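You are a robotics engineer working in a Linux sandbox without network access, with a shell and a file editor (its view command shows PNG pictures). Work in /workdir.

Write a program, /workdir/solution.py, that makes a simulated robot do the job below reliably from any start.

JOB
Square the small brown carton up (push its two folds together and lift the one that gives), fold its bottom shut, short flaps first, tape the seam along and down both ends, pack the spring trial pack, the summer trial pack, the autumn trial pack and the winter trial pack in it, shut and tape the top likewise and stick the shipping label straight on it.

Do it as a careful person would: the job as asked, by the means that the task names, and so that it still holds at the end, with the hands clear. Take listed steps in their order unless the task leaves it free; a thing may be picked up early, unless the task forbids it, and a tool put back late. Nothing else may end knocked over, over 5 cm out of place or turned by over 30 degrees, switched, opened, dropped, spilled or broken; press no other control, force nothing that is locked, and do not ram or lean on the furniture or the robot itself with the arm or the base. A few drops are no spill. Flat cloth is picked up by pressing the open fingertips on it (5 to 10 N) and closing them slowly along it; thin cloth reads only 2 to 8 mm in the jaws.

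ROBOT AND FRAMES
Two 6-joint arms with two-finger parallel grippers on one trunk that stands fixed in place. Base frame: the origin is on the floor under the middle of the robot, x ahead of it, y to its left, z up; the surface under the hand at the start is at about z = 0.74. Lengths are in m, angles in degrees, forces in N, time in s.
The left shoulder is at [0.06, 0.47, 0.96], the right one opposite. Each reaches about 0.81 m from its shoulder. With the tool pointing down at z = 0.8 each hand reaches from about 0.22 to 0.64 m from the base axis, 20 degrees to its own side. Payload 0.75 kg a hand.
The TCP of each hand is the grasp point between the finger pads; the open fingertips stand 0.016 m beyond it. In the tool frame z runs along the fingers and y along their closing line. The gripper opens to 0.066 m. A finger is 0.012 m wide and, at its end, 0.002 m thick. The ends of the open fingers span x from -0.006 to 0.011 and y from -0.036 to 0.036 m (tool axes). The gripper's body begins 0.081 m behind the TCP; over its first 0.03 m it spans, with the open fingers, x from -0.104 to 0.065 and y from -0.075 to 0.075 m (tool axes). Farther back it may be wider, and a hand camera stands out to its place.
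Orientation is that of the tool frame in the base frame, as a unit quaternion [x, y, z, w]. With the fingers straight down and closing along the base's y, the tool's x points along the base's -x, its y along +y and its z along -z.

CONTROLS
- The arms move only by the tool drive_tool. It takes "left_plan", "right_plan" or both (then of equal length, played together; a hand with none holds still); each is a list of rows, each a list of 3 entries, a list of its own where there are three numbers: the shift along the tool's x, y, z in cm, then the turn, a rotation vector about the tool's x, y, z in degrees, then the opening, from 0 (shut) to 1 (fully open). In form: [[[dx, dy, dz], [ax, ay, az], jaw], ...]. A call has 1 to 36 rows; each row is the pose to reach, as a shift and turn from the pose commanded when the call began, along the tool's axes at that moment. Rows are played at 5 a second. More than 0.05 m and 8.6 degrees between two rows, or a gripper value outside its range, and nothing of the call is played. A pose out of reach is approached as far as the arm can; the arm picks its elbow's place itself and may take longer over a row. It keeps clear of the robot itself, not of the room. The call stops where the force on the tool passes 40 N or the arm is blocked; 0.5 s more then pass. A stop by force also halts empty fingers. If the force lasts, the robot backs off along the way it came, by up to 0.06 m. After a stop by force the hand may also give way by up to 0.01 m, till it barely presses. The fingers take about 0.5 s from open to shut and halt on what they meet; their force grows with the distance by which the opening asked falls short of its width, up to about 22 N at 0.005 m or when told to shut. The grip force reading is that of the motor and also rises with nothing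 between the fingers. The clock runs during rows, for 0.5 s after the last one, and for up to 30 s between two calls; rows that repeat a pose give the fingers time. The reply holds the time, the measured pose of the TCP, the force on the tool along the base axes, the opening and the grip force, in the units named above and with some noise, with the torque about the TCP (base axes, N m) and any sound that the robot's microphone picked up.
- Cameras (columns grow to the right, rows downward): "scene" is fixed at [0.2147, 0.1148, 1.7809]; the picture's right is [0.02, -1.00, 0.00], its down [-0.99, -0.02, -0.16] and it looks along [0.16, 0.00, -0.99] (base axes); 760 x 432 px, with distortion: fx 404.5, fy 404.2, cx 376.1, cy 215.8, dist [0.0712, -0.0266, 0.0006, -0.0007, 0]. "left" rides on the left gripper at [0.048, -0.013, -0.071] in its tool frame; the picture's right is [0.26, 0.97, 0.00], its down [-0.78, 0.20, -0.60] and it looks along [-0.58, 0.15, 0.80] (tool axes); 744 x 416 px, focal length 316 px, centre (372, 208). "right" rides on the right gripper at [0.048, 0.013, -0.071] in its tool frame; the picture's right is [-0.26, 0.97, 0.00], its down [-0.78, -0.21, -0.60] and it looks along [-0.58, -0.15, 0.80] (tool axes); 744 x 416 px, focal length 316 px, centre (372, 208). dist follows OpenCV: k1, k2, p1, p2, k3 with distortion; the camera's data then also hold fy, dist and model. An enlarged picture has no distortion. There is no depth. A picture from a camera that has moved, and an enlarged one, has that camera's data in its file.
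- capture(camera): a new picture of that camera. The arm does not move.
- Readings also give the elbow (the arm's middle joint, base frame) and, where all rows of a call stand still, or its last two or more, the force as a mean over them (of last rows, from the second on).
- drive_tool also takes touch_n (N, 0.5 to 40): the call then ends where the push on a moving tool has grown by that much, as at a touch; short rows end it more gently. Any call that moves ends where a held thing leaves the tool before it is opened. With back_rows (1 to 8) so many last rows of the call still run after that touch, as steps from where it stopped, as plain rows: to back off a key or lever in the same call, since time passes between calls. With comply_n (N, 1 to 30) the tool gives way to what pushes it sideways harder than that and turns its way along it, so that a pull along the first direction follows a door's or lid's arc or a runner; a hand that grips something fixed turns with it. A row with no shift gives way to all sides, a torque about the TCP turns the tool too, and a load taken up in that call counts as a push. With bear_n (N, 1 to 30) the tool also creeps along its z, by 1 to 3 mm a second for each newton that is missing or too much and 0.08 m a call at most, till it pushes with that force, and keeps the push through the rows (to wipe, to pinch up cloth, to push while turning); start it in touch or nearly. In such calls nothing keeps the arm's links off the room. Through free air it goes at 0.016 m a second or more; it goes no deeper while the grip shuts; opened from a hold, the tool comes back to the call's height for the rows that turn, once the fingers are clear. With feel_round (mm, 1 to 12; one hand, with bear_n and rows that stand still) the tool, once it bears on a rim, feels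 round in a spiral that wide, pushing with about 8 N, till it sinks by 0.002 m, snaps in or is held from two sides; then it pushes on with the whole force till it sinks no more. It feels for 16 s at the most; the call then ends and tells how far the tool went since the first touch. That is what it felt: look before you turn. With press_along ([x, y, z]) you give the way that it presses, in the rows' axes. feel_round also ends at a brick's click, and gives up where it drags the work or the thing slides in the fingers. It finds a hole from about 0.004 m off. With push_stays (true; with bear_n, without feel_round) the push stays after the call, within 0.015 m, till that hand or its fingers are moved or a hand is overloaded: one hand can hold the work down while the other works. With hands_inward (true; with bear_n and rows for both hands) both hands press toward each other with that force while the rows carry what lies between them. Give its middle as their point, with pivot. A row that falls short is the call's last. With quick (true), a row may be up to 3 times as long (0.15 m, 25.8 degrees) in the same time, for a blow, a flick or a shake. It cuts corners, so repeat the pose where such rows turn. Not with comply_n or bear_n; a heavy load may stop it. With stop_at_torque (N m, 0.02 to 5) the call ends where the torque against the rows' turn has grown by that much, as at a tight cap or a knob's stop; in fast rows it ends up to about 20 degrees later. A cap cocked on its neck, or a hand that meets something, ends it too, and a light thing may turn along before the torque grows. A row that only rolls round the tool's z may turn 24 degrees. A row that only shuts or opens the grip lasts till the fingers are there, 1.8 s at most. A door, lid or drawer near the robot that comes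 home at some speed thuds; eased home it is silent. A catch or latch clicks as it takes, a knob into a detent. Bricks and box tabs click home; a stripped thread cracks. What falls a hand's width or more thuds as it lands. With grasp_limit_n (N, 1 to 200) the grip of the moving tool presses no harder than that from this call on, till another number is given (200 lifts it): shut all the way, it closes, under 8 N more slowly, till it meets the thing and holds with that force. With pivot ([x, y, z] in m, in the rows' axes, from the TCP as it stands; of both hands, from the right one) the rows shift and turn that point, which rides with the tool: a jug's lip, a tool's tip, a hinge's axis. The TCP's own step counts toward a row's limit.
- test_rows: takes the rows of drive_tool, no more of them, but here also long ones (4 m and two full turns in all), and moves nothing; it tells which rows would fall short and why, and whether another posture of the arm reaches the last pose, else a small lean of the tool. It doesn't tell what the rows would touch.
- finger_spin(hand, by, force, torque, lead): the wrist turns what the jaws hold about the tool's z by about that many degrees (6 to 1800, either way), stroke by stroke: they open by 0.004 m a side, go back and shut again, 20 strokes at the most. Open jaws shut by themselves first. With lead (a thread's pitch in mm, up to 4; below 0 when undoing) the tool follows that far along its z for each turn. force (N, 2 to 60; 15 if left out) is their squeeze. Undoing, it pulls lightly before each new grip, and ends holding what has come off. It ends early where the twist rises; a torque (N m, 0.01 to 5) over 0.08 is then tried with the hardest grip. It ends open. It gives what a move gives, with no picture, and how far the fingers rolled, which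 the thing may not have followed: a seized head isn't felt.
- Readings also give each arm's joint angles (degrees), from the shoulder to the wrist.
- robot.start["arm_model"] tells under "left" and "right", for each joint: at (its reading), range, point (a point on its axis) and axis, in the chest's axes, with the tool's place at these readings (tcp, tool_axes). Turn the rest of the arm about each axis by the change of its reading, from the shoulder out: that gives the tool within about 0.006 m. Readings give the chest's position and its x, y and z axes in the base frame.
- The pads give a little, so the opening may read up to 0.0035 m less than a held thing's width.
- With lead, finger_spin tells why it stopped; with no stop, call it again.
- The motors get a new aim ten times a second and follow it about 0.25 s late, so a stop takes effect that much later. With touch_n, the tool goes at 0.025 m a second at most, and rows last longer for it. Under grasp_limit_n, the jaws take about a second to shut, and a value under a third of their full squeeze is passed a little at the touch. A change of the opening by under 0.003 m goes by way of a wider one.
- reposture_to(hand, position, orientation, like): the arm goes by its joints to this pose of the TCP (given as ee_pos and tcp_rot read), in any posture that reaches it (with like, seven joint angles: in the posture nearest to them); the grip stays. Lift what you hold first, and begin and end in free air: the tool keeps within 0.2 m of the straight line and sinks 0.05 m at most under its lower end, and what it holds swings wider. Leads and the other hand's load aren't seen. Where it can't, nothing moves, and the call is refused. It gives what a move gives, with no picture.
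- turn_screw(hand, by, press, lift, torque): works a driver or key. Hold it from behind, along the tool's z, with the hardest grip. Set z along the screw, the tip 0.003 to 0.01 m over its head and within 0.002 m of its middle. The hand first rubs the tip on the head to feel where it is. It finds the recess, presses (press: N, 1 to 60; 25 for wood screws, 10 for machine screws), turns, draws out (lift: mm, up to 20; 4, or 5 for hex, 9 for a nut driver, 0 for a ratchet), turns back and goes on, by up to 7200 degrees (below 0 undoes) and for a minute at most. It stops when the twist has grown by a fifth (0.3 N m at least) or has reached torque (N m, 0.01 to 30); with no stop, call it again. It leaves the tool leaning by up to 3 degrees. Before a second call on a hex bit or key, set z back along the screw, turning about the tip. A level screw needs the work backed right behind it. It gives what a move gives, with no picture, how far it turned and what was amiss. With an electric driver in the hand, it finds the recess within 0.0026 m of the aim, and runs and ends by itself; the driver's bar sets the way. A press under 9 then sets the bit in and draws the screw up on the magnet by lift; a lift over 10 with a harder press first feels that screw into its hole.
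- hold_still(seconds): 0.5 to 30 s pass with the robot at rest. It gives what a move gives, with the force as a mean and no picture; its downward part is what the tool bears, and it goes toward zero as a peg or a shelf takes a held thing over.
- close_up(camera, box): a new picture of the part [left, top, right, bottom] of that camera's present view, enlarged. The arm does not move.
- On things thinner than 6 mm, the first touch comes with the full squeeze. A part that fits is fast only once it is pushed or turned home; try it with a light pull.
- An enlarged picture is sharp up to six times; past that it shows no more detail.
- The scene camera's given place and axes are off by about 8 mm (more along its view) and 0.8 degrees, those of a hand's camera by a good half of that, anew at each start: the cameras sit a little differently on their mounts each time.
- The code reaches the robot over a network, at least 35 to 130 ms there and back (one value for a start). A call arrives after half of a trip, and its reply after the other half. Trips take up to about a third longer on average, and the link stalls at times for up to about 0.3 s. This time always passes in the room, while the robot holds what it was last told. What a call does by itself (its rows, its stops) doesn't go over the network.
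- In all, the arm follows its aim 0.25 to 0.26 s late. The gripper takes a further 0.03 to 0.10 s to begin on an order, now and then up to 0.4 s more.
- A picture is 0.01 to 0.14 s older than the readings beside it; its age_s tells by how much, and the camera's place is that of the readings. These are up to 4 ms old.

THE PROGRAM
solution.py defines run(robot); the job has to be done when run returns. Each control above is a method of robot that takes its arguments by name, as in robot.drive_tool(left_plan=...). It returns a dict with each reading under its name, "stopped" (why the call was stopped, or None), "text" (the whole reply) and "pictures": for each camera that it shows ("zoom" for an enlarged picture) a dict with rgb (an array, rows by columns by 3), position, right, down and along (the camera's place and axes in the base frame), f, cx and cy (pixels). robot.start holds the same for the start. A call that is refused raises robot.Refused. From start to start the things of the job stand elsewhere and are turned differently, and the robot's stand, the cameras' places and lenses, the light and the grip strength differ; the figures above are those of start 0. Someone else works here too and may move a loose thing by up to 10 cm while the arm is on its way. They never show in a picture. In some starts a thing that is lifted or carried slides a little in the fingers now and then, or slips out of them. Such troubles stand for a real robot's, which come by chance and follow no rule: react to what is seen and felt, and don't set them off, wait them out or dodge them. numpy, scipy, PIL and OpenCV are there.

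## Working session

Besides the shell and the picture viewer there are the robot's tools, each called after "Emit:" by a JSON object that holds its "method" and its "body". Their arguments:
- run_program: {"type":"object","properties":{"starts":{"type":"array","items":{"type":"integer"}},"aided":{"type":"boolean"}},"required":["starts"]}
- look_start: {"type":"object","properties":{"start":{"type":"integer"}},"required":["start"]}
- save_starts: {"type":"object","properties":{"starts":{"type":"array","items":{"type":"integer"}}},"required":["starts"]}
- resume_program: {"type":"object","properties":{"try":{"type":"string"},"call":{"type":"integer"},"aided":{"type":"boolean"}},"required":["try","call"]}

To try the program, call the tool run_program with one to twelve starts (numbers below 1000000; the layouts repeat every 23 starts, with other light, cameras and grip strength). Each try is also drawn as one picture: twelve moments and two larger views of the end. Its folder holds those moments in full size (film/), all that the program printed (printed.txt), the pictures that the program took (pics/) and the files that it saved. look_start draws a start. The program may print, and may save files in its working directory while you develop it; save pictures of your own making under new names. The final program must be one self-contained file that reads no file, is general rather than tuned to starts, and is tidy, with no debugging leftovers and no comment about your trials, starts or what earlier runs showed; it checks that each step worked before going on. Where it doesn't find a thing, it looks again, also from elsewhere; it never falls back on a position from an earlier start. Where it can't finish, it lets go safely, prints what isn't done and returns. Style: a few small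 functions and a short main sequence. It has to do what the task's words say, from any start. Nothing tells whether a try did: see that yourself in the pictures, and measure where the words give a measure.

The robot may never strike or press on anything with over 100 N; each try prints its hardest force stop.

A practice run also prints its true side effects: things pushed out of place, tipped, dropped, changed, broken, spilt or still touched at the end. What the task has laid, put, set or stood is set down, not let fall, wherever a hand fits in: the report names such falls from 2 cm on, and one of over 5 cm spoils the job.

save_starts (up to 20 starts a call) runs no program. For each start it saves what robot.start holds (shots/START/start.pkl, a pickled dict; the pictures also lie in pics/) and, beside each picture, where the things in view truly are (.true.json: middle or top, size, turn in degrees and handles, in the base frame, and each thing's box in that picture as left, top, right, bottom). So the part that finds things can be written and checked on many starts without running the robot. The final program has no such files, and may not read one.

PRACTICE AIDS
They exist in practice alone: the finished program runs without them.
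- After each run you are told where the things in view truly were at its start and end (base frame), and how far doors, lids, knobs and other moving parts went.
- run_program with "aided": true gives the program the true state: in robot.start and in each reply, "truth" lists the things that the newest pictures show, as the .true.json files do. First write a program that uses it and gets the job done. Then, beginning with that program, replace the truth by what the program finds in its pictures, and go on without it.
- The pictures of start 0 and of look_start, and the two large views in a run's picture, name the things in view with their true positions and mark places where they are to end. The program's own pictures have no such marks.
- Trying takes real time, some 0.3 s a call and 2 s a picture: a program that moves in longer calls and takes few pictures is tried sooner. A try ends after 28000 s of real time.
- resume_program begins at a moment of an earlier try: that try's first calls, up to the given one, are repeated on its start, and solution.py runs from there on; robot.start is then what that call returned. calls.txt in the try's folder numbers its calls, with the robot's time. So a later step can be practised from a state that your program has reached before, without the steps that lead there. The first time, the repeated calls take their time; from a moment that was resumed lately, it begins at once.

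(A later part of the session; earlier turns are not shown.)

```bash
cd /workdir; sed -n 1,390p src/job.py
```

```text
# ------------------------------------------------------------ shared moves

OPENING = (0.405, -0.06, -93, 0.13)    # x, y, heading and least distance from the table's edge: for the flat carton,
FOLDING = (0.34, 0.005, -86, 0.07)     # for work on its flaps
TAPING = (0.38, -0.113, -42, 0.11)     # and along its seam


def site(eye, x, y, yaw, room):
    return place(max(x, eye.edge + room), y, yaw)


def inward(side):
    """Heading, in the carton's frame, from a hand's own end of the carton to its middle."""
    return 90 + 90 * mirror(side)


def both(rig, pose, *ways, **options):
    """Move both hands alike; pose(side, *way) gives a hand's pose and opening for each of the ways."""
    rig.move(**{s: [pose(s, *way) for way in ways] for s in SIDES}, **options)


def feel(rig, side, way, force=6):
    """Move until something is touched; False if nothing is."""
    return not rig.go(side, shift(way) @ rig.aim[side], step=0.004, touch_n=force)


def bear(rig, force, tries=7, **ways):
    """Push on with one or both hands, each along its own way, until they read this force; returns what was added to the aims."""
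    start = dict(rig.aim)
    for _ in range(tries):
        missing = {s: min(10, force + rig.force(s) @ way) for s, way in ways.items()}
        missing = {s: m for s, m in missing.items() if not -5 < m < 2.5}
        if not missing:
            break
        rig.move(**{s: pushing(rig, s, rig.aim[s], 0.7 * m * ways[s]) for s, m in missing.items()}, step=0.006)
    return {s: shift(rig.aim[s][:3, 3] - start[s][:3, 3]) for s in ways}


def pushing(rig, side, T, force):
    """Where to aim for a hand that is held at T to exert this force."""
    return shift(give(side, rig.angles(side), force)) @ T


def settle(rig, side, T, tolerance=0.002):
    """Bring the measured pose to T by aiming off; returns that offset, which also holds for poses nearby."""
    for _ in range(4):
        error = T[:3, 3] - rig.pose(side)[:3, 3]
        twisted = rotvec(T @ inv(rig.pose(side)))
        if np.linalg.norm(error) < tolerance and np.linalg.norm(twisted) < 2.5:
            break
        A = twist([0, 0, 0, *(0.7 * twisted)]) @ rig.aim[side]
        A[:3, 3] = rig.aim[side][:3, 3] + 0.9 * error
        rig.go(side, A)
    return rig.aim[side] @ inv(T)


def park(rig, *sides):
    rig.fly(**{s: rig.rest[s] for s in sides or SIDES}, jaw=1.0)


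def let_go(rig):
    """Set down what is carried, ease the fingers open, draw both hands back and park them."""
    if rig.load:
        side, rig.load = rig.load[0], None
        feel(rig, side, (TABLE - rig.pose(side)[2, 3]) * Z, 8)
    back = {s: rig.pose(s) @ shift(0, 0, -0.05) for s in SIDES}
    for ways in ({s: (rig.pose(s), min(1.0, rig.width(s) / JAW + 0.25)) for s in SIDES}, back,
                 {s: lifted(T, max(0.0, 1.03 - T[2, 3])) for s, T in back.items()}):
        try:
            rig.move(**ways, step=0.012)
        except Stopped:
            continue
    park(rig)


def persist(rig, eye, step, *arguments, tries=3):
    """Do a step; where it goes wrong, let go and start it afresh from what is then seen."""
    for left in reversed(range(tries)):
        try:
            return step(rig, eye, *arguments)
        except Failed as trouble:
            print("%s: %s" % (step.__name__.replace("_", " "), trouble))
            let_go(rig)
            if not left:
                raise


def approach(rig, find, T, above, jaw=1.0):
    """Bring both hands to above(side, T) and look again, following the thing if it has been moved."""
    for _ in range(4):
        rig.fly(**{s: above(s, T) for s in SIDES}, jaw=jaw)
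        T, before = find(T), T
        if close(T, before, 0.015, 6):
            return T
    raise Failed("the carton does not stay where it was seen")


# ------------------------------------------------------------------- packs

def outline(P, size, n=5):
    """Points all over the footprint of a thing."""
    grid = np.linspace(-0.5, 0.5, n)
    return apply(P, [[a * size[0], b * size[1], 0] for a in grid for b in grid])


def gap(P, size, points):
    """Least distance from the points to a block that stands at P."""
    p = apply(inv(P), points) - [0, 0, size[2] / 2]
    return np.linalg.norm(np.maximum(np.abs(p) - np.array(size) / 2, 0), axis=1).min()


def strain(T, others=()):
    """How hard a pose is for the left arm: zero in the middle of its range and well clear of other things."""
    q, body = posture("left", T), apply(T, BODY)
    room = min([body[:, 2].min() - TABLE] + [gap(P, size, body) for P, size in others])
    if margin(q) < 2 or room < 0.004:
        return np.inf
    return max(0, 45 - q[2]) + max(0, 25 - margin(q)) + max(0, 20 - q[4]) + 0.03 * abs(q[5]) + max(0, 30 - 1500 * room)


def easiest(P, grips, others=()):
    """Of grips (cost, pose in the pack's frame), the pose that suits the arm best, and what it costs in all."""
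    best = None, np.inf
    for cost, grip in sorted(grips, key=lambda g: g[0]):
        if cost < best[1]:
            cost += max(strain(P @ grip, others), strain(lifted(P @ grip @ shift(0, 0, -0.075), 0.05)))
            best = (grip, cost) if cost < best[1] else best
    return best


def any_grips(size):
    return [(0.4 * abs(lean) + 1.5 * abs(tilt) + 300 * abs(off),
             turn(Z, way) @ shift(off, 0, size[2] - 0.004) @ turn(X, tilt) @ turn(Y, 180 - lean))
            for way in (90, -90) for lean in range(-49, 50, 7) for tilt in (0, -6, 6, -11, 11, -16, 16) for off in (0, -0.022, 0.022)]


def packing_grips(size):
    """Upright and off the pack's middle, so that the gripper's body fits between the carton's short flaps."""
    return [(0, turn(Z, way) @ shift(0.022, 0, size[2]) @ turn(Y, 180)) for way in (90, -90)]


def obstacles(eye, name):
    return [eye.pack(n) for n in PACKS if n != name and not eye.packed(n)] + [(lifted(eye.label(), -FEEDER[2]) @ shift(0.014, 0, 0), FEEDER)]


def take_pack(rig, eye, name, grips, others):
    """Lift a pack with the left hand; returns its size and the grip."""
    def over(P, back):
        return P @ grip @ shift(0, 0, -back)

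    P, size = eye.pack(name)
    for _ in range(4):
        grip = easiest(P, grips(size), others)[0]
        if grip is None:
            raise Failed("the %s pack is out of reach" % name)
        rig.fly(lifted(over(P, 0.075), 0.05), jaw=1.0)
        rig.go("left", over(P, 0.075))
        P, before = eye.pack_by_hand(name, P, size), P
        if close(P, before, 0.025, 15):
            break
        rig.go("left", lifted(rig.aim["left"], 0.05))
    settle(rig, "left", over(P, 0.04))
    if feel(rig, "left", 0.04 * over(P, 0)[:3, 2], 14):
        raise Failed("a finger has come down on the %s pack" % name)
    rig.go("left", 0.0)
    if abs(rig.width("left") - size[0]) > 0.008:
        raise Failed("the %s pack is not between the fingers" % name)
    rig.load = "left", "the %s pack" % name
    rig.go("left", lifted(over(P, 0), 0.03), lifted(over(P, 0.06), 0.07), step=0.015)
    return size, grip


def free_spot(eye, others, size, grip):
    """A place on the left of the table with room for the fingers, from where the pack can be packed."""
    points = np.vstack([outline(P, s) for P, s in others])

    def room(P):
        x, y, _ = outline(P, size, 2).T
        return min(gap(P, size + [0.035, 0, 0], points), x.min() - eye.edge, 0.485 - y.max(), y.min() - 0.185)

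    def worth(P):
        return 2000 * min(room(P), 0.025) - strain(P @ grip, others) - easiest(P, packing_grips(size), others)[1]

    spots = [place(x, y, yaw) for x in np.arange(0.27, 0.6, 0.02) for y in np.arange(0.22, 0.46, 0.02) for yaw in range(-180, 180, 30)]
    return max(sorted(spots, key=room)[-300:], key=worth)


def set_aside(rig, eye, name):
    """Move a pack that lies where the carton needs room, or that cannot be packed from where it lies."""
    (P, size), others = eye.pack(name), obstacles(eye, name)
    if outline(P, size, 2)[:, 1].min() > 0.18 and easiest(P, packing_grips(size), others)[1] < 45:
        return
    size, grip = take_pack(rig, eye, name, any_grips, others)
    grip = tool(grip[:3, 3], grip[:3, 2] * [0, 1, 1], y=X * np.sign(grip[0, 1]))
    T = free_spot(eye, others, size, grip) @ grip
    rig.fly(lifted(T, 0.12))
    rig.go("left", lifted(T, 0.02), step=0.02)
    settle(rig, "left", lifted(T, 0.02), 0.004)
    feel(rig, "left", -0.03 * Z)
    rig.load = None
    rig.go("left", 1.0)
    rig.go("left", lifted(rig.aim["left"], 0.1), step=0.025)
    park(rig, "left")


def spread_flap(rig, eye):
    """Bend the far long flap outward, while the other hand holds the near one, so that the gripper fits in."""
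    def at(side, B, out, z, jaw=0.4):
        return B @ finger([0, -mirror(side) * (HINGE[1] + out), z], inward(side), 25 if side == "right" else 38, 180), jaw

    if eye.box(UPRIGHT, OPEN)[1]["far"] < -12:
        return
    B = approach(rig, lambda B: eye.box(B, OPEN)[0], eye.box(UPRIGHT, OPEN)[0], lambda s, B: at(s, B, 0, 0.14)[0])
    for far, near, step in (([(0, 0.09, 1), (0, 0.048, 1)], [(0, 0.09, 1), (0, 0.028, 1)], 0.015),
                            ([(0.012, 0.047), (0.042, 0.038), (0.066, 0.022), (0.066, 0.022)], [(0.012, 0.028), (0.038, 0.028), (0.045, 0.028)], 0.008),
                            ([(0.042, 0.038), (0.022, 0.046), (0.022, 0.12, 0.8)], [(0.02, 0.028), (0, 0.03), (0, 0.12, 0.8)], 0.012)):
        rig.move([at("left", B, *w) for w in far], [at("right", B, *w) for w in near], step=step)
    park(rig)
    if eye.box(B, OPEN)[1]["far"] > -12:
        raise Failed("the long flap has not stayed open")


def pack(rig, eye, name, piles):
    """Set a pack on the lower of the two piles (their heights) at the carton's ends."""
    end = min(piles, key=piles.get)
    if eye.packed(name):
        piles[end] += PACK[2]
        return
    B = eye.box(UPRIGHT, OPEN)[0]
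    size, _ = take_pack(rig, eye, name, packing_grips, obstacles(eye, name))
    low = 0.004 - HEIGHT + piles[end] + size[2]

    def at(u, z):
        v, lean = np.interp(z, [-0.047, 0.013], [0.002, 0.014]), np.interp(z, [0.06, 0.14], [0, 14])
        return B @ shift(0, v, z) @ turn([0.5, -1, 0], lean) @ turn(Z, 90 + 90 * end) @ shift(0.022 - u, 0, 0) @ turn(Y, 180)

    rig.go("left", lifted(rig.aim["left"], 0.09), step=0.025)
    rig.fly(at(0.035, 0.15))
    off = settle(rig, "left", at(0.035, 0.135), 0.003)
    rig.go("left", off @ at(0.035, low + 0.09), off @ at(0.035, low + 0.055), step=0.018)
    rig.go("left", off @ at(0.058, low + 0.048), off @ at(0.058, low + 0.02), off @ at(0.058, low), None, step=0.01)
    rig.load = None
    rig.go("left", 1.0)
    rig.go("left", off @ at(0.056, low + 0.03), off @ at(0.04, low + 0.06), off @ at(0.04, 0.14), step=0.02)
    park(rig, "left")
    if not eye.packed(name):
        raise Failed("the %s pack is not in the carton" % name)
    piles[end] += size[2]


# --------------------------------------------------- squaring the carton up

def drag_flat(rig, eye):
    """Press on the flat carton with both hands and slide it to where it is opened."""
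    goal = site(eye, *OPENING)
    for _ in range(5):
        C = eye.flat()
        if close(C, goal, 0.02, 6):
            return C
        by = np.clip(wrap(heading(goal[:3, 0]) - heading(C[:3, 0])), -52, 52)

        def at(side, C, t, z):
            a, b = apply(C, [0.075, 0, 0.012]), apply(goal, [0.075, 0, 0.012])
            toward = 90 * mirror(side) + by * (t - 0.5)
            return finger(a + t * (b - a) + [-0.1 * cosd(toward), -0.1 * sind(toward), z], 50 * mirror(side), 25)

        C = approach(rig, eye.flat, C, lambda s, C: at(s, C, 0, 0.1), 0.0)
        both(rig, at, (C, 0, 0.008))
        off = bear(rig, 15, left=-Z, right=-Z)
        both(rig, lambda s, t: off[s] @ at(s, C, t, 0.008), *[(t,) for t in np.linspace(0, 1, 7)], (1,), step=0.012)
        both(rig, at, (C, 1, 0.1))
        park(rig)
    raise Failed("the flat carton has not followed the hands")


def fingertip(rig, side):
    """Where the outer fingertip of a hand at a fold is read to be."""
    return apply(rig.pose(side), [0, -mirror(side) * rig.width(side) / 2, TIP])


def table_level(rig, *sides):
    """Touch the table; returns the height above it that is then read for the fingertips."""
    bear(rig, 12, **{s: -Z for s in sides})
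    level = {s: fingertip(rig, s)[2] - TABLE for s in sides}
    if max(level.values()) > 0.015:
        raise Failed("the table is not under the fingers")
    return level


def close_in(rig, pose, heights, along):
    """Slant down and inward in short steps, so that no joint sticks, until both fingertips meet the folds at these heights.

    Returns the heights and the distance from the folds that were then aimed at."""
    aims = {s: z + 0.003 for s, z in heights.items()}
    rig.move(**{s: [pose(s, 0.03, z + 0.016), pose(s, 0.042, z + 0.014), pose(s, 0.034, z)] for s, z in aims.items()}, step=0.012)
    for out in (0.028, 0.022, 0.016, *np.arange(0.01, -0.024, -0.005)):
        errors = {s: TABLE + z - fingertip(rig, s)[2] for s, z in heights.items()}
        aims = {s: np.clip(z + np.clip(0.7 * errors[s], -0.005, 0.0015), heights[s] - 0.01, heights[s] + 0.006) for s, z in aims.items()}
        rig.move(**{s: pose(s, out, z) for s, z in aims.items()}); log("   in %.3f" % out, *[np.round([1000 * (aims[s] - heights[s]), 1000 * (fingertip(rig, s)[2] - TABLE - heights[s]), rig.force(s) @ along], 1) for s in SIDES], np.linalg.norm(fingertip(rig, "left") - fingertip(rig, "right")).round(4))
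        if out < 0.012 and (rig.force("right") - rig.force("left")) @ along > 11:
            return aims, out
    raise Failed("a finger has slipped over its fold")


def push_folds(rig, eye):
    """Push the two folds together and lift the right one, which gives; the carton then stays a little open."""
    def pad(C, out, z, lean=30, rolled=0.0):
        """The left hand's outer finger at the left fold; rolling takes the other finger out of the wall's way."""
        T = finger([-LENGTH / 2 - out - 0.005 * rolled, 0, z], -20 * rolled, lean, 80 * rolled - 90)
        return C @ T @ shift(0, -JAW / 2, 0), 1.0

    def lift(C, out, z, angle=0):
        p = [LENGTH / 2 + WIDTH * cosd(angle) + out, 0, WIDTH * sind(angle) - 0.0003 * angle + z]
        return C @ finger(p, 180, np.interp(angle, [28, 50], [8, 25]), 90), 0.0

    def beside(side, C, out, z):
        return (pad if side == "left" else lift)(C, out, z)

    def squeeze(*ways):
        """Each way is the angle, the force and the left hand's attitude; returns how far apart the folds then are."""
        plans = {"left": [], "right": []}
        for angle, force, *attitude in ways:
            D = C @ shift(WIDTH / 2 * (1 - cosd(min(angle, 42))), 0, 0)
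            down = 5 if attitude else 0.2 * force
            for s, (T, jaw), F in (("left", pad(D, 0, aims["left"], *attitude), force * C[:3, 0] - down * Z),
                                   ("right", lift(D, 0, aims["right"], angle), -force * C[:3, 0])):
                plans[s].append((pushing(rig, s, off[s] @ T, F), jaw))
        rig.move(**plans, step=0.007, angle=6)
        return np.linalg.norm(fingertip(rig, "left") - fingertip(rig, "right"))

    C = approach(rig, eye.flat, drag_flat(rig, eye), lambda s, C: beside(s, C, 0.024, 0.1)[0], 0.0)
    both(rig, beside, (C, 0.024, 0.008))
    level = table_level(rig, *SIDES); log(level)
    for height in (0.004, 0.005, 0.003):                  # the fold gives only if it is pushed between its two layers
        heights = {"left": level["left"] + height, "right": level["right"] + 0.0045}
        aims, out = close_in(rig, lambda s, out, z: beside(s, C, out, z), heights, C[:3, 0])
        off = {s: shift(mirror(s) * (out + 0.012) * C[:3, 0]) for s in SIDES}
        squeeze((0, 14))
        off = {s: T @ off[s] for s, T in bear(rig, 19, 2, left=C[:3, 0] - 0.2 * Z, right=-C[:3, 0]).items()}; log("h", fingertip(rig, "left")[2] - TABLE - level["left"], *[off[s][:3, 3] for s in SIDES]); eye.note(0)
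        if (rig.force("right") - rig.force("left")) @ C[:3, 0] < 24:
            raise Failed("a finger has slipped over its fold")
        flat = np.linalg.norm(fingertip(rig, "left") - fingertip(rig, "right"))
        now = squeeze((10, 14), (21, 14)); log("span", flat, flat - now); eye.note(21)
        if now < flat - 0.002:
            break
        squeeze((10, 10), (0, 4), (0, -8))
    else:
        raise Failed("the fold has not given")
    force = 7
    for ways in ([(22, 30 - 7 * t, t) for t in np.linspace(0, 1, 6)], [(32, 23, 1)], [(44, 25, 1)], [(56, 31, 1)], [(68, 36, 1)], [(80, 38, 1)]):
        squeeze(*[(angle, force, *attitude) for angle, *attitude in ways]); eye.note(ways[0][0]); log("      force", round(force, 1))
        force += 0.7 * (6 + 70 / ways[0][0] - rig.force("right") @ C[:3, 0])
    squeeze((60, force - 5, 36, 1), (42, force - 7, 33, 1))
    C = C @ shift(0.019, 0, 0)
    rig.move([pad(C, out, z, 30, 1) for out, z in ((0.01, 0.005), (0.03, 0.02), (0.04, 0.11))],
             [lift(C, *way) for way in ((0.008, 0, 28), (0.035, 0.006, 22), (0.035, 0.09, 22))], step=0.015)
    park(rig)


def overbend(rig, eye, C, start):
    """Raise the right fold between the open fingers and, bearing down on it, swing the carton well past square."""
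    def block(C, out, z):
        return C @ finger([-LENGTH / 2 - out, 0, z], -10, 38, -60), 0.0

    def astride(C, angle, drop, out=0.0):
        steep = max(angle, 60)
        u = LENGTH / 2 + WIDTH * cosd(angle) - min(drop, 0.027) * cosd(steep) / sind(steep)
        return C @ finger([u + out, 0, max(0.025, WIDTH * sind(angle) - drop)], 180, 30, 90) @ shift(0, JAW / 2, 0)

    def beside(side, C, z):
        return block(C, 0.016, z) if side == "left" else (astride(C, start, 0.038 - z, 0.035), 1.0)

    def swing(force, *ways):
        rig.go("right", *[pushing(rig, "right", off @ astride(C, *way), -force * C[:3, 0]) for way in ways], step=0.008)

    C, off = approach(rig, lambda C: eye.tube(C)[0], C, lambda s, C: beside(s, C, 0.1)[0]), np.eye(4)
    both(rig, beside, (C, 0.008))
    table_level(rig, "left")
    C = C @ shift(-0.012, 0, 0)
    swing(7, *[(angle, 0.017) for angle in (start, 35, 48, 60) if angle >= start])
    for _ in range(8):
        u, _, z = apply(inv(C), fingertip(rig, "right")) - apply(inv(C), fingertip(rig, "left"))
        angle = heading([u - LENGTH, z]); eye.note(round(angle))
        if angle > 79:
            break
        off = shift((rig.aim["right"][:3, 3] - astride(C, angle, 0.017)[:3, 3]) * [1, 1, 0])
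        swing(0, (min(angle + 12, 88), 0.017))
    else:
```

```bash
cd /workdir; sed -n 390,770p src/job.py
```

```text
    else:
        raise Failed("the walls do not come upright")
    swing(0, (88, 0.03))
    off = bear(rig, 19, right=-Z)["right"] @ shift(off[:3, 3] / 2); eye.note(90)
    top = fingertip(rig, "right")[2]
    rig.go("left", block(C, 0.04, 0.015), block(C, 0.11, 0.11), step=0.015); eye.note(91)
    for angle in (104, 116, 124, 131, 137, 143):          # the walls stop dead at 135 degrees
        swing(0, (angle - 4, 0.03), (angle, 0.03)); eye.note(angle); log("    sunk", top - fingertip(rig, "right")[2])
        if top - fingertip(rig, "right")[2] > 0.036:
            break
        off = bear(rig, 18, 1, right=-Z)["right"] @ off
    off = np.eye(4)
    swing(0, (120, 0.027), (100, 0.02, 0.005), (80, 0.01, 0.015), (80, -0.05, 0.03))
    park(rig)


def square_up(rig, eye):
    if eye.tube()[1] < 9:
        push_folds(rig, eye)
    C, angle = eye.tube()
    if 9 <= angle < 65:
        overbend(rig, eye, C, angle)
    if eye.tube(C)[1] < 65:
        raise Failed("the carton has sprung back")


def stand_on_end(rig, eye):
    """Take the squared carton by its two near short flaps and stand it up with these flaps on top."""
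    def middle(C=None):
        C, angle = eye.tube(C)
        return C @ shift(0.085 * cosd(angle), 0, 0.076)

    def grip(side, M, back=0.0, jaw=0.0):
        lean = np.interp(eye.edge, [0.27, 0.315], [55, 68])
        return M @ finger([mirror(side) * 0.11, -0.095, 0.015], 90 + 12 * mirror(side), lean) @ shift(0, 0, -back), jaw

    M = approach(rig, lambda M: middle(lifted(M, -0.076)), middle(), lambda s, M: grip(s, lifted(M, 0.1), 0.07)[0])
    both(rig, grip, (lifted(M, 0.022), 0.045, 1.0))
    both(rig, grip, (lifted(M, 0.005), 0, 1.0), step=0.012)
    rig.move(0.0, 0.0)
    foot = FLAP + HEIGHT / 2
    goal = shift(0, -0.018, foot) @ site(eye, *FOLDING) @ turn(Z, -3)
    swing = [lifted(T, TABLE + 0.03 + foot * sind(a) + WIDTH / 2 * cosd(a) - T[2, 3]) @ turn(X, -a)
             for T, a in zip(between(M, goal, 1, 1, 6), range(15, 91, 15))]
    both(rig, grip, (lifted(M, 0.04),), *[(T,) for T in swing], step=0.015, angle=5)
    both(rig, grip, (lifted(goal, 0.003) @ turn(X, -90),), step=0.008)
    rig.move(1.0, 1.0)
    both(rig, grip, (shift(-0.012, 0, 0.05) @ goal @ turn(X, -82), 0.015, 1.0), step=0.015)
    park(rig)


# -------------------------------------------------------- moving the carton

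def bring(rig, eye, B, state, goal, reach=0.02, angle=7):
    """Pinch the carton by its end walls and shift it until it stands at the goal; returns where it stands."""
    full = B[2, 3] < UPSIDE_DOWN[2, 3] - 0.01 and state != OPEN
    squeeze, up = (0.02, 0.006) if full else (0.013, 0.015)

    def pinch(side, B, inset, up=0.0):
        lean, swing, roll = (42, np.interp(eye.edge, [0.26, 0.32], [15, 26]), 180) if side == "right" else (30, 0, 0)
        wall = [mirror(side) * (HINGE[0] + BOARD / 2 - inset), 0, 0]
        return B @ shift(0, 0, up - HEIGHT / 2) @ turn(X, swing) @ finger(wall, inward(side), lean, roll)

    B = eye.box(B, state)[0]
    goal = aim = lifted(site(eye, *goal), B[2, 3] - TABLE)
    for _ in range(3):
        if close(B, goal, reach, angle):
            return B
        B = approach(rig, lambda B: eye.box(B, state)[0], B, lambda s, B: pinch(s, B, -0.04, 0.11))
        both(rig, pinch, (B, -0.025))
        both(rig, pinch, (B, squeeze), step=0.008)
        both(rig, pinch, *[(T, squeeze, up) for T in [B] + between(B, aim, 1, 10)], (aim, squeeze), step=0.012, angle=5)
        both(rig, pinch, (aim, 0), (aim, -0.028), step=0.008)
        both(rig, pinch, (aim, -0.028, 0.1))
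        park(rig)
        B = eye.box(aim, state)[0]
        aim = shift(np.clip(goal[:3, 3] - B[:3, 3], -0.02, 0.02) / 2) @ goal
    if not close(B, goal, 2 * reach, 2 * angle):
        raise Failed("the carton has not followed the hands")
    return B


def turn_over(rig, eye):
    """Pinch the end walls between the shut fingertips, lift the carton and roll it onto its taped bottom."""
    def pinch(side, M, angle, inset=0.018):
        wall = [mirror(side) * (HINGE[0] + BOARD / 2 - inset), 0, 0]
        return M @ turn(X, -angle) @ finger(wall, inward(side), 90 - 38 * cosd(angle), 90 * mirror(side))

    B = bring(rig, eye, UPSIDE_DOWN, SHUT, FOLDING)
    B = approach(rig, lambda B: eye.box(B, SHUT)[0], B, lambda s, B: pinch(s, lifted(B, 0.044), 0, -0.045), 0.0)
    start, end = B @ shift(0, -0.003, -0.061), shift(-0.005, 0.035, 0.07) @ site(eye, *FOLDING)
    high = lifted(end, 0.105)
    both(rig, pinch, (start, 0, -0.025))
    both(rig, pinch, (start, 0), step=0.008)
    both(rig, pinch, (lifted(start, 0.025), 0), (high, 0), step=0.02)
    both(rig, pinch, *[(high, a) for a in np.linspace(0, 180, 27)[1:]], angle=8.5)
    both(rig, pinch, (lifted(end, 0.03), 180), step=0.02)
    both(rig, pinch, (end, 180), (end, 180, 0), (end, 180, -0.025), step=0.008)
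    both(rig, pinch, (lifted(end, 0.17), 180, -0.05))
    park(rig)


# ------------------------------------------------------------------- flaps

def edge_grip(side, B, angle, u=0.085, jaw=0.0):
    """A hand on its own end of a long flap that is folded by the angle: the left takes the far flap."""
    m = mirror(side)
    return B @ shift(0, -m * HINGE[1], 0) @ turn(X, -m * angle) @ finger([m * u, 0, 0.05], inward(side), 78, 180), jaw


def fold_short_flaps(rig, eye, B, give):
    """Push both short flaps down; the right hand, astride the near long flap, then rolls that over them."""
    def left(B, u, z, jaw=1.0):
        return B @ finger([-u, 0.03 - jaw * JAW / 2, z], 0, 55, 180), jaw

    def right(B, u, z, jaw=1.0, angle=0):
        return B @ shift(0, -HINGE[1], z) @ turn(X, -angle) @ finger([u, 0, 0.0003 * angle], 180, 48, 180), jaw

    def push(side, B, a, up=0.0, out=0.0):
        u, z = HINGE[0] + out - 0.04 * sind(a) + 0.004 * cosd(a), 0.04 * cosd(a) + 0.004 * sind(a) - 0.005
        return (left if side == "left" else right)(B, u, z + up)

    B = approach(rig, lambda B: eye.box(B, OPEN)[0], B, lambda s, B: push(s, B, 0, 0.09, 0.035)[0])
    both(rig, push, (B, 0, 0.01, 0.025))
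    both(rig, push, (B, 0, 0.008), (B, 25, 0.005), (B, 50), (B, 75, -0.002), (B, 90, -0.01), step=0.008); eye.note("short")
    rig.move([left(B, 0.07, -0.011, j) for j in (0.8, 0.6, 0.4, 0.2, 0, 0)] + [left(B, 0.066, -0.018 - give, 0)],
             [right(B, 0.073, -0.007 - give, j) for j in (0.85, 0.7, 0.55, 0.4, 0.25, 0.16)] + [right(B, 0.074, -0.012 - give, 0.16)], step=0.008)
    rig.go("right", right(B, 0.074, -0.015 - give, 0.16, 32), right(B, 0.074, -0.01 - give, 0.16, 50), 0.05, step=0.008, angle=5); eye.note("tucked")
    rig.go("left", left(B, 0.085, 0.015, 0), left(B, 0.14, 0.04, 0), step=0.015)
    return B, [right(B, 0.074, -0.012 - give, 0.12, 34), right(B, 0.074, -0.005, 0.16, 18), right(B, 0.08, 0.012, 0.4, 18)]


def fold_long_flaps(rig, eye, B, far, unroll):
    """Roll both long flaps down by their ends, so that their creases give."""
    def grips(side, *angles):
        return [edge_grip(side, B, a) for a in angles]

    rig.go("left", edge_grip("left", B, far, 0.145, 0.8), step=0.015)
    rig.go("left", edge_grip("left", B, far, jaw=0.8), 0.0, step=0.012)
    if not 0.001 < rig.width("left") < 0.012:
        raise Failed("the far long flap is not between the fingers")
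    rig.go("left", *grips("left", *np.linspace(far, 42, 5)[1:]), step=0.008, angle=6)
    rig.move(grips("left", 50, 55), unroll + [edge_grip("right", B, 18, 0.088, 0.55), 0.0], step=0.012); eye.note("out")
    rig.move(grips("left", 55, 55, 55, 65, 75, 88), grips("right", 20, 35, 50, 62, 74, 88), step=0.008, angle=6); eye.note("near")
    both(rig, edge_grip, (B, 65), (B, 42), (B, 40, 0.085, 0.35), (B, 40, 0.145, 0.35), step=0.012)
    rig.move(**{s: (lifted(edge_grip(s, B, 20, 0.15)[0], 0.05), 1.0) for s in SIDES})
    park(rig)


def fold_flaps(rig, eye, B):
    """Fold the flaps that are on top, the short ones first; the long ones spring back halfway and hold them."""
    B = bring(rig, eye, B, OPEN, FOLDING, 0.05, 14)
    far = eye.box(B, OPEN)[1]["far"]
    B, unroll = fold_short_flaps(rig, eye, B, 0.006 if B[2, 3] > UPRIGHT[2, 3] + 0.01 else 0.0)
    fold_long_flaps(rig, eye, B, far, unroll)
    flaps = eye.box(B, FOLDED)[1]
    if min(flaps["left"], flaps["right"]) < 75 or min(flaps["near"], flaps["far"]) < 28:
        raise Failed("the flaps have not stayed folded")


# -------------------------------------------------------------------- tape

def gun_grip(G):
    """The pose and posture that take the gun's handle, turned a little where that keeps the wrist off its limits."""
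    options = []
    for by in range(-20, 21, 4):
        T = turn(Z, by, apply(G, HANDLE)) @ G @ holding(42)
        for near in ([0, 0, 90, 50, -30, 130], [0, 0, 90, 130, 30, 50]):
            q = [np.array(near, float)]
            for h in (0, 0.04, 0.08, 0.12):
                q.append(joints("right", lifted(T, h), q[-1]) if q[-1] is not None else None)
            if q[-1] is not None and q[1][3] > 0 and q[1][5] > -10:
                options.append((min(20, *[min(margin(p), abs(p[4])) for p in q[1:]]) - 0.4 * abs(by), T, q[3]))
    if not options:
        raise Failed("the tape gun is out of reach")
    return max(options, key=lambda o: o[0])[1:]


def holding(droop):
    """The tool's pose in the gun's frame."""
    return tool(HANDLE, [sind(droop), 0, -cosd(droop)], x=X)


class Gun:
    """The tape gun in the right hand, steered by its roller in the carton's frame."""

    def __init__(self, rig, eye, B):
        self.rig, self.B, self.off = rig, B, np.zeros(3)
        self.roller = apply(inv(holding(45)), ROLLER)
        G = eye.gun()
        for _ in range(4):
            T, q = gun_grip(G)
            rig.repose("right", lifted(T, 0.08), q)
            G, before = eye.gun_by_hand(G), G
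            if close(G, before, 0.025, 10):
                break
        self.rest = turn(Z, heading(G[:3, 0]) - heading(before[:3, 0]), G[:3, 3]) @ shift(G[:3, 3] - before[:3, 3]) @ T
        settle(rig, "right", lifted(self.rest, 0.05))
        rig.go("right", lifted(rig.aim["right"], -0.05), step=0.012)
        rig.go("right", 0.0)
        if not 0.017 < rig.width("right") < 0.027:
            raise Failed("the tape gun's handle is not between the fingers")
        rig.load = "right", "the tape gun"
        rig.go("right", lifted(self.rest, 0.06), step=0.01)
        rig.go("right", lifted(self.rest, 0.2), step=0.02)
        self.posture = rig.angles("right")

    def put_back(self):
        rig, high = self.rig, lifted(self.rest, 0.2)
        rig.glide(right=(high, joints("right", high, self.posture)), rate=6)
        rig.go("right", lifted(self.rest, 0.04), step=0.02)
        rig.load = None
        rig.go("right", lifted(self.rest, -0.003), None, step=0.006)
        rig.go("right", 1.0)
        rig.go("right", lifted(self.rest, 0.12), step=0.015)
        T = rig.rest["right"]
        rig.repose("right", T, posture("right", T))

    def pose(self, p, pitch):
        """The tool's pose that has the roller at p and the gun pitched forward by so many degrees."""
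        T = self.B @ turn(Y, pitch) @ tool([0, 0, 0], -Y, x=-Z) @ holding(45)
        return shift(apply(self.B, p) - apply(T, self.roller)) @ T

    def now(self):
        return apply(inv(self.B) @ self.rig.pose("right"), self.roller)

    def learn(self, axis, value):
        """The roller is known to be at this value along one of the carton's axes."""
        self.roller = self.roller + self.rig.pose("right")[:3, :3].T @ self.B[:3, axis] * (value - self.now()[axis])

    def to(self, u, z, pitch, press=(0, 0), tries=2, step=0.006):
        """Roll to a place on the seam's plane, aiming beyond it by press and correcting the sag in the other directions."""
        free = np.array([press[0] == 0, 1, press[1] == 0])
        for k in range(tries + 1):
            self.rig.go("right", self.pose(self.off + [u + press[0], 0, z + press[1]], pitch), step=step, angle=5)
            error = ([u, 0, z] - self.now()) * free
            if np.abs(error).max() > 0.04:
                raise Failed("the tape gun is caught")
            if np.abs(error).max() < 0.004 or k == tries:
                break
            self.off = np.clip(self.off + 0.8 * error, -0.025, 0.025)


def hold_shut(rig, eye, B):
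    """Press one long flap flat with each hand, then hold both with the left fingers astride the seam."""
    def press(side, B, v, z, jaw=0.0):
        m = mirror(side)
        return B @ (finger([0.03, -v, z], 165, 28, 180) if m > 0 else finger([-0.065, v, z], 0, 36)), jaw

    B = approach(rig, lambda B: eye.box(B, FOLDED)[0], B, lambda s, B: press(s, B, 0.05, 0.11)[0], 0.0)
    both(rig, press, (B, 0.05, 0.06))
    both(rig, press, (B, 0.048, 0.03), (B, 0.041, 0.01), (B, 0.039, 0.002), step=0.007)
    bear(rig, 17, left=-Z, right=-Z); eye.note("pressed")
    rig.go("left", press("left", B, 0.036, 0.02), *[press("left", B, 0.036 * (1 - j), 0.02, j) for j in (0.25, 0.5, 0.75, 1)],
           press("left", B, 0, -0.002, 1.0), step=0.008)
    bear(rig, 18, left=-Z)
    rig.go("right", press("right", B, 0.036, 0.01), press("right", B, 0.04, 0.09), step=0.015)
    park(rig, "right")
    B, flaps = eye.box(B, SHUT)
    if min(flaps["near"], flaps["far"]) < 80:
        raise Failed("the long flaps are not pressed flat")
    return B


def lay_tape(rig, eye, gun):
    """Roll the tape up the right end wall, along the seam and down the left end wall."""
    B, wall, top = gun.B, HINGE[0] + BOARD / 2 + 0.0115, 0.0135
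    gun.to(wall + 0.035, -0.058, 20, step=0.02); eye.note("beside", gun)
    gun.learn(1, eye.roll(B))
    gun.to(wall + 0.035, -0.058, 20)
    for u in np.arange(wall - 0.01, wall - 0.075, -0.007):
        gun.to(u + 0.036, -0.058, 20, (-0.036, 0), 0)
        if gun.now()[0] - u - gun.off[0] > 0.021:
            break
    else:
        raise Failed("the roller has not met the end wall")
    gun.learn(0, wall - 0.012); eye.note("wall", gun)
    press = (-0.036 - gun.off[0], 0)
    gun.to(wall, -0.025, 20, press, 1)
    for z in np.arange(-0.012, 0.05, 0.007):
        gun.to(wall, z, 20, press, 0); eye.note("climb", gun)
        if gun.now()[0] < wall - 0.023:
            break
    gun.learn(2, top + 0.005)
    gun.to(0.085, top, 10, (0, -0.022), 0); eye.note("top", gun)
    gun.to(0.01, top, -8, (0, -0.022), 1)
    gun.learn(2, top - 0.002); eye.note("half", gun)
    rig.go("left", lifted(rig.aim["left"], 0.07), step=0.008)
    aside = B @ finger([-0.03, 0.052, 0.015], -65, 50)
    rig.go("left", (lifted(aside, 0.025), 0.0))
    settle(rig, "left", aside)
    rig.go("left", lifted(rig.aim["left"], -0.042), step=0.006)
    gun.to(-0.105, top, -15, (0, -0.022), 1); eye.note("end", gun)
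    gun.to(-0.108, 0.022, -25, tries=0)
    gun.to(-0.14, 0.012, -60)
    gun.to(-0.135, -0.008, -60, tries=1)
    gun.to(-wall, -0.008, -60, (0.035, 0), 0); eye.note("far wall", gun)
    gun.to(-wall, -0.058, -60, (0.035, 0), 1); eye.note("down", gun)
    gun.to(-0.15, -0.055, -60, tries=0)
    gun.to(-0.16, 0.07, -45, tries=0, step=0.015)


def tape_seam(rig, eye, B):
    B = hold_shut(rig, eye, bring(rig, eye, B, FOLDED, TAPING, 0.018, 5))
    gun = Gun(rig, eye, B)
    try:
        T = gun.pose([0.17, 0, 0.05], 10)
        rig.glide(right=(T, joints("right", T, EASY)), rate=6)
        lay_tape(rig, eye, gun)
    finally:
        rig.go("left", lifted(rig.pose("left"), 0.08), step=0.012)
        park(rig, "left")
        if rig.load:
            u = gun.now()[0]
            gun.to(u + 0.02 * np.sign(u), 0.1, -20, tries=0, step=0.02)
            gun.to(0.17, 0.1, 0, tries=0, step=0.03)
            gun.put_back()
    if not eye.taped(B):
        raise Failed("the tape does not cover the seam and both ends")


# ------------------------------------------------------------------- label

def take_label(rig, eye):
    """Pinch the end of the label that stands out of the feeder and draw the label off."""
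    def pinch(L, x, z=0.0):
        return L @ finger([x - LABEL[0] / 2, 0, z], 0, 70, -90)

    L = eye.label()
    for _ in range(4):
        rig.fly(pinch(L, -0.05, 0.08), jaw=0.6)
        L, before = eye.label(L), L
        if close(L, before, 0.015, 6):
            break
    rig.go("left", pinch(L, -0.025))
    off = settle(rig, "left", pinch(L, -0.025))
    rig.go("left", off @ pinch(L, 0.018), 0.0, step=0.01); eye.note("pinched")
    rig.go("left", off @ pinch(L, -0.045, 0.015), off @ pinch(L, -0.1, 0.06), off @ pinch(L, -0.11, 0.16), step=0.01)


def stick_label(rig, eye):
    """Lay the label along the top, hold it down with the right hand while the left lets go, and rub it on."""
    B = eye.box(UPRIGHT, SHUT)[0]
    L = B @ shift(0, 0.028, BOARD / 2)

    def hold(x, z):
        return L @ finger([0.018 - LABEL[0] / 2 + x, 0, z], 0, 70, -90)

    def rub(x, y, z, jaw=0.6):
        return L @ finger([x, y, z], 180, 25, 180), jaw

    take_label(rig, eye)
    rig.fly(hold(0.02, 0.1))
    off = settle(rig, "left", hold(0.02, 0.085)); eye.note("hover")
    rig.go("left", off @ hold(0.02, 0.06), off @ hold(0.006, 0.03), off @ hold(0, 0.008), step=0.006); eye.note("laid")
    rig.fly(right=rub(0.035, 0, 0.08)[0], jaw=0.6)
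    rig.go("right", rub(0.035, 0, 0.02))
    rig.go("right", rub(0.035, 0, -0.012), rub(0.015, 0, -0.012), step=0.006); eye.note("held")
    rig.go("left", 0.2, off @ hold(-0.04, 0.006), step=0.005); eye.note("out")
    rig.go("left", off @ hold(-0.06, 0.1))
    park(rig, "left"); eye.note("alone")
    rig.go("right", rub(-0.055, 0, -0.012), rub(-0.055, 0, 0.025), step=0.008); eye.note("rubbed")
    rig.go("right", rub(0, 0, 0.08))
    park(rig, "right"); eye.note("end")


# --------------------------------------------------------------------- job

def steps():
    piles = {1: 0.0, -1: 0.0}
    return ([("making room", set_aside, name) for name in PACKS]
            + [("squaring the carton up", square_up), ("standing it on end", stand_on_end),
               ("folding the bottom", fold_flaps, UPSIDE_DOWN), ("taping the bottom", tape_seam, UPSIDE_DOWN),
               ("turning it over", turn_over), ("opening the top", spread_flap)]
            + [("packing the %s pack" % name, pack, name, piles) for name in PACKS]
            + [("folding the top", fold_flaps, UPRIGHT), ("taping the top", tape_seam, UPRIGHT), ("sticking the label on", stick_label)])
```

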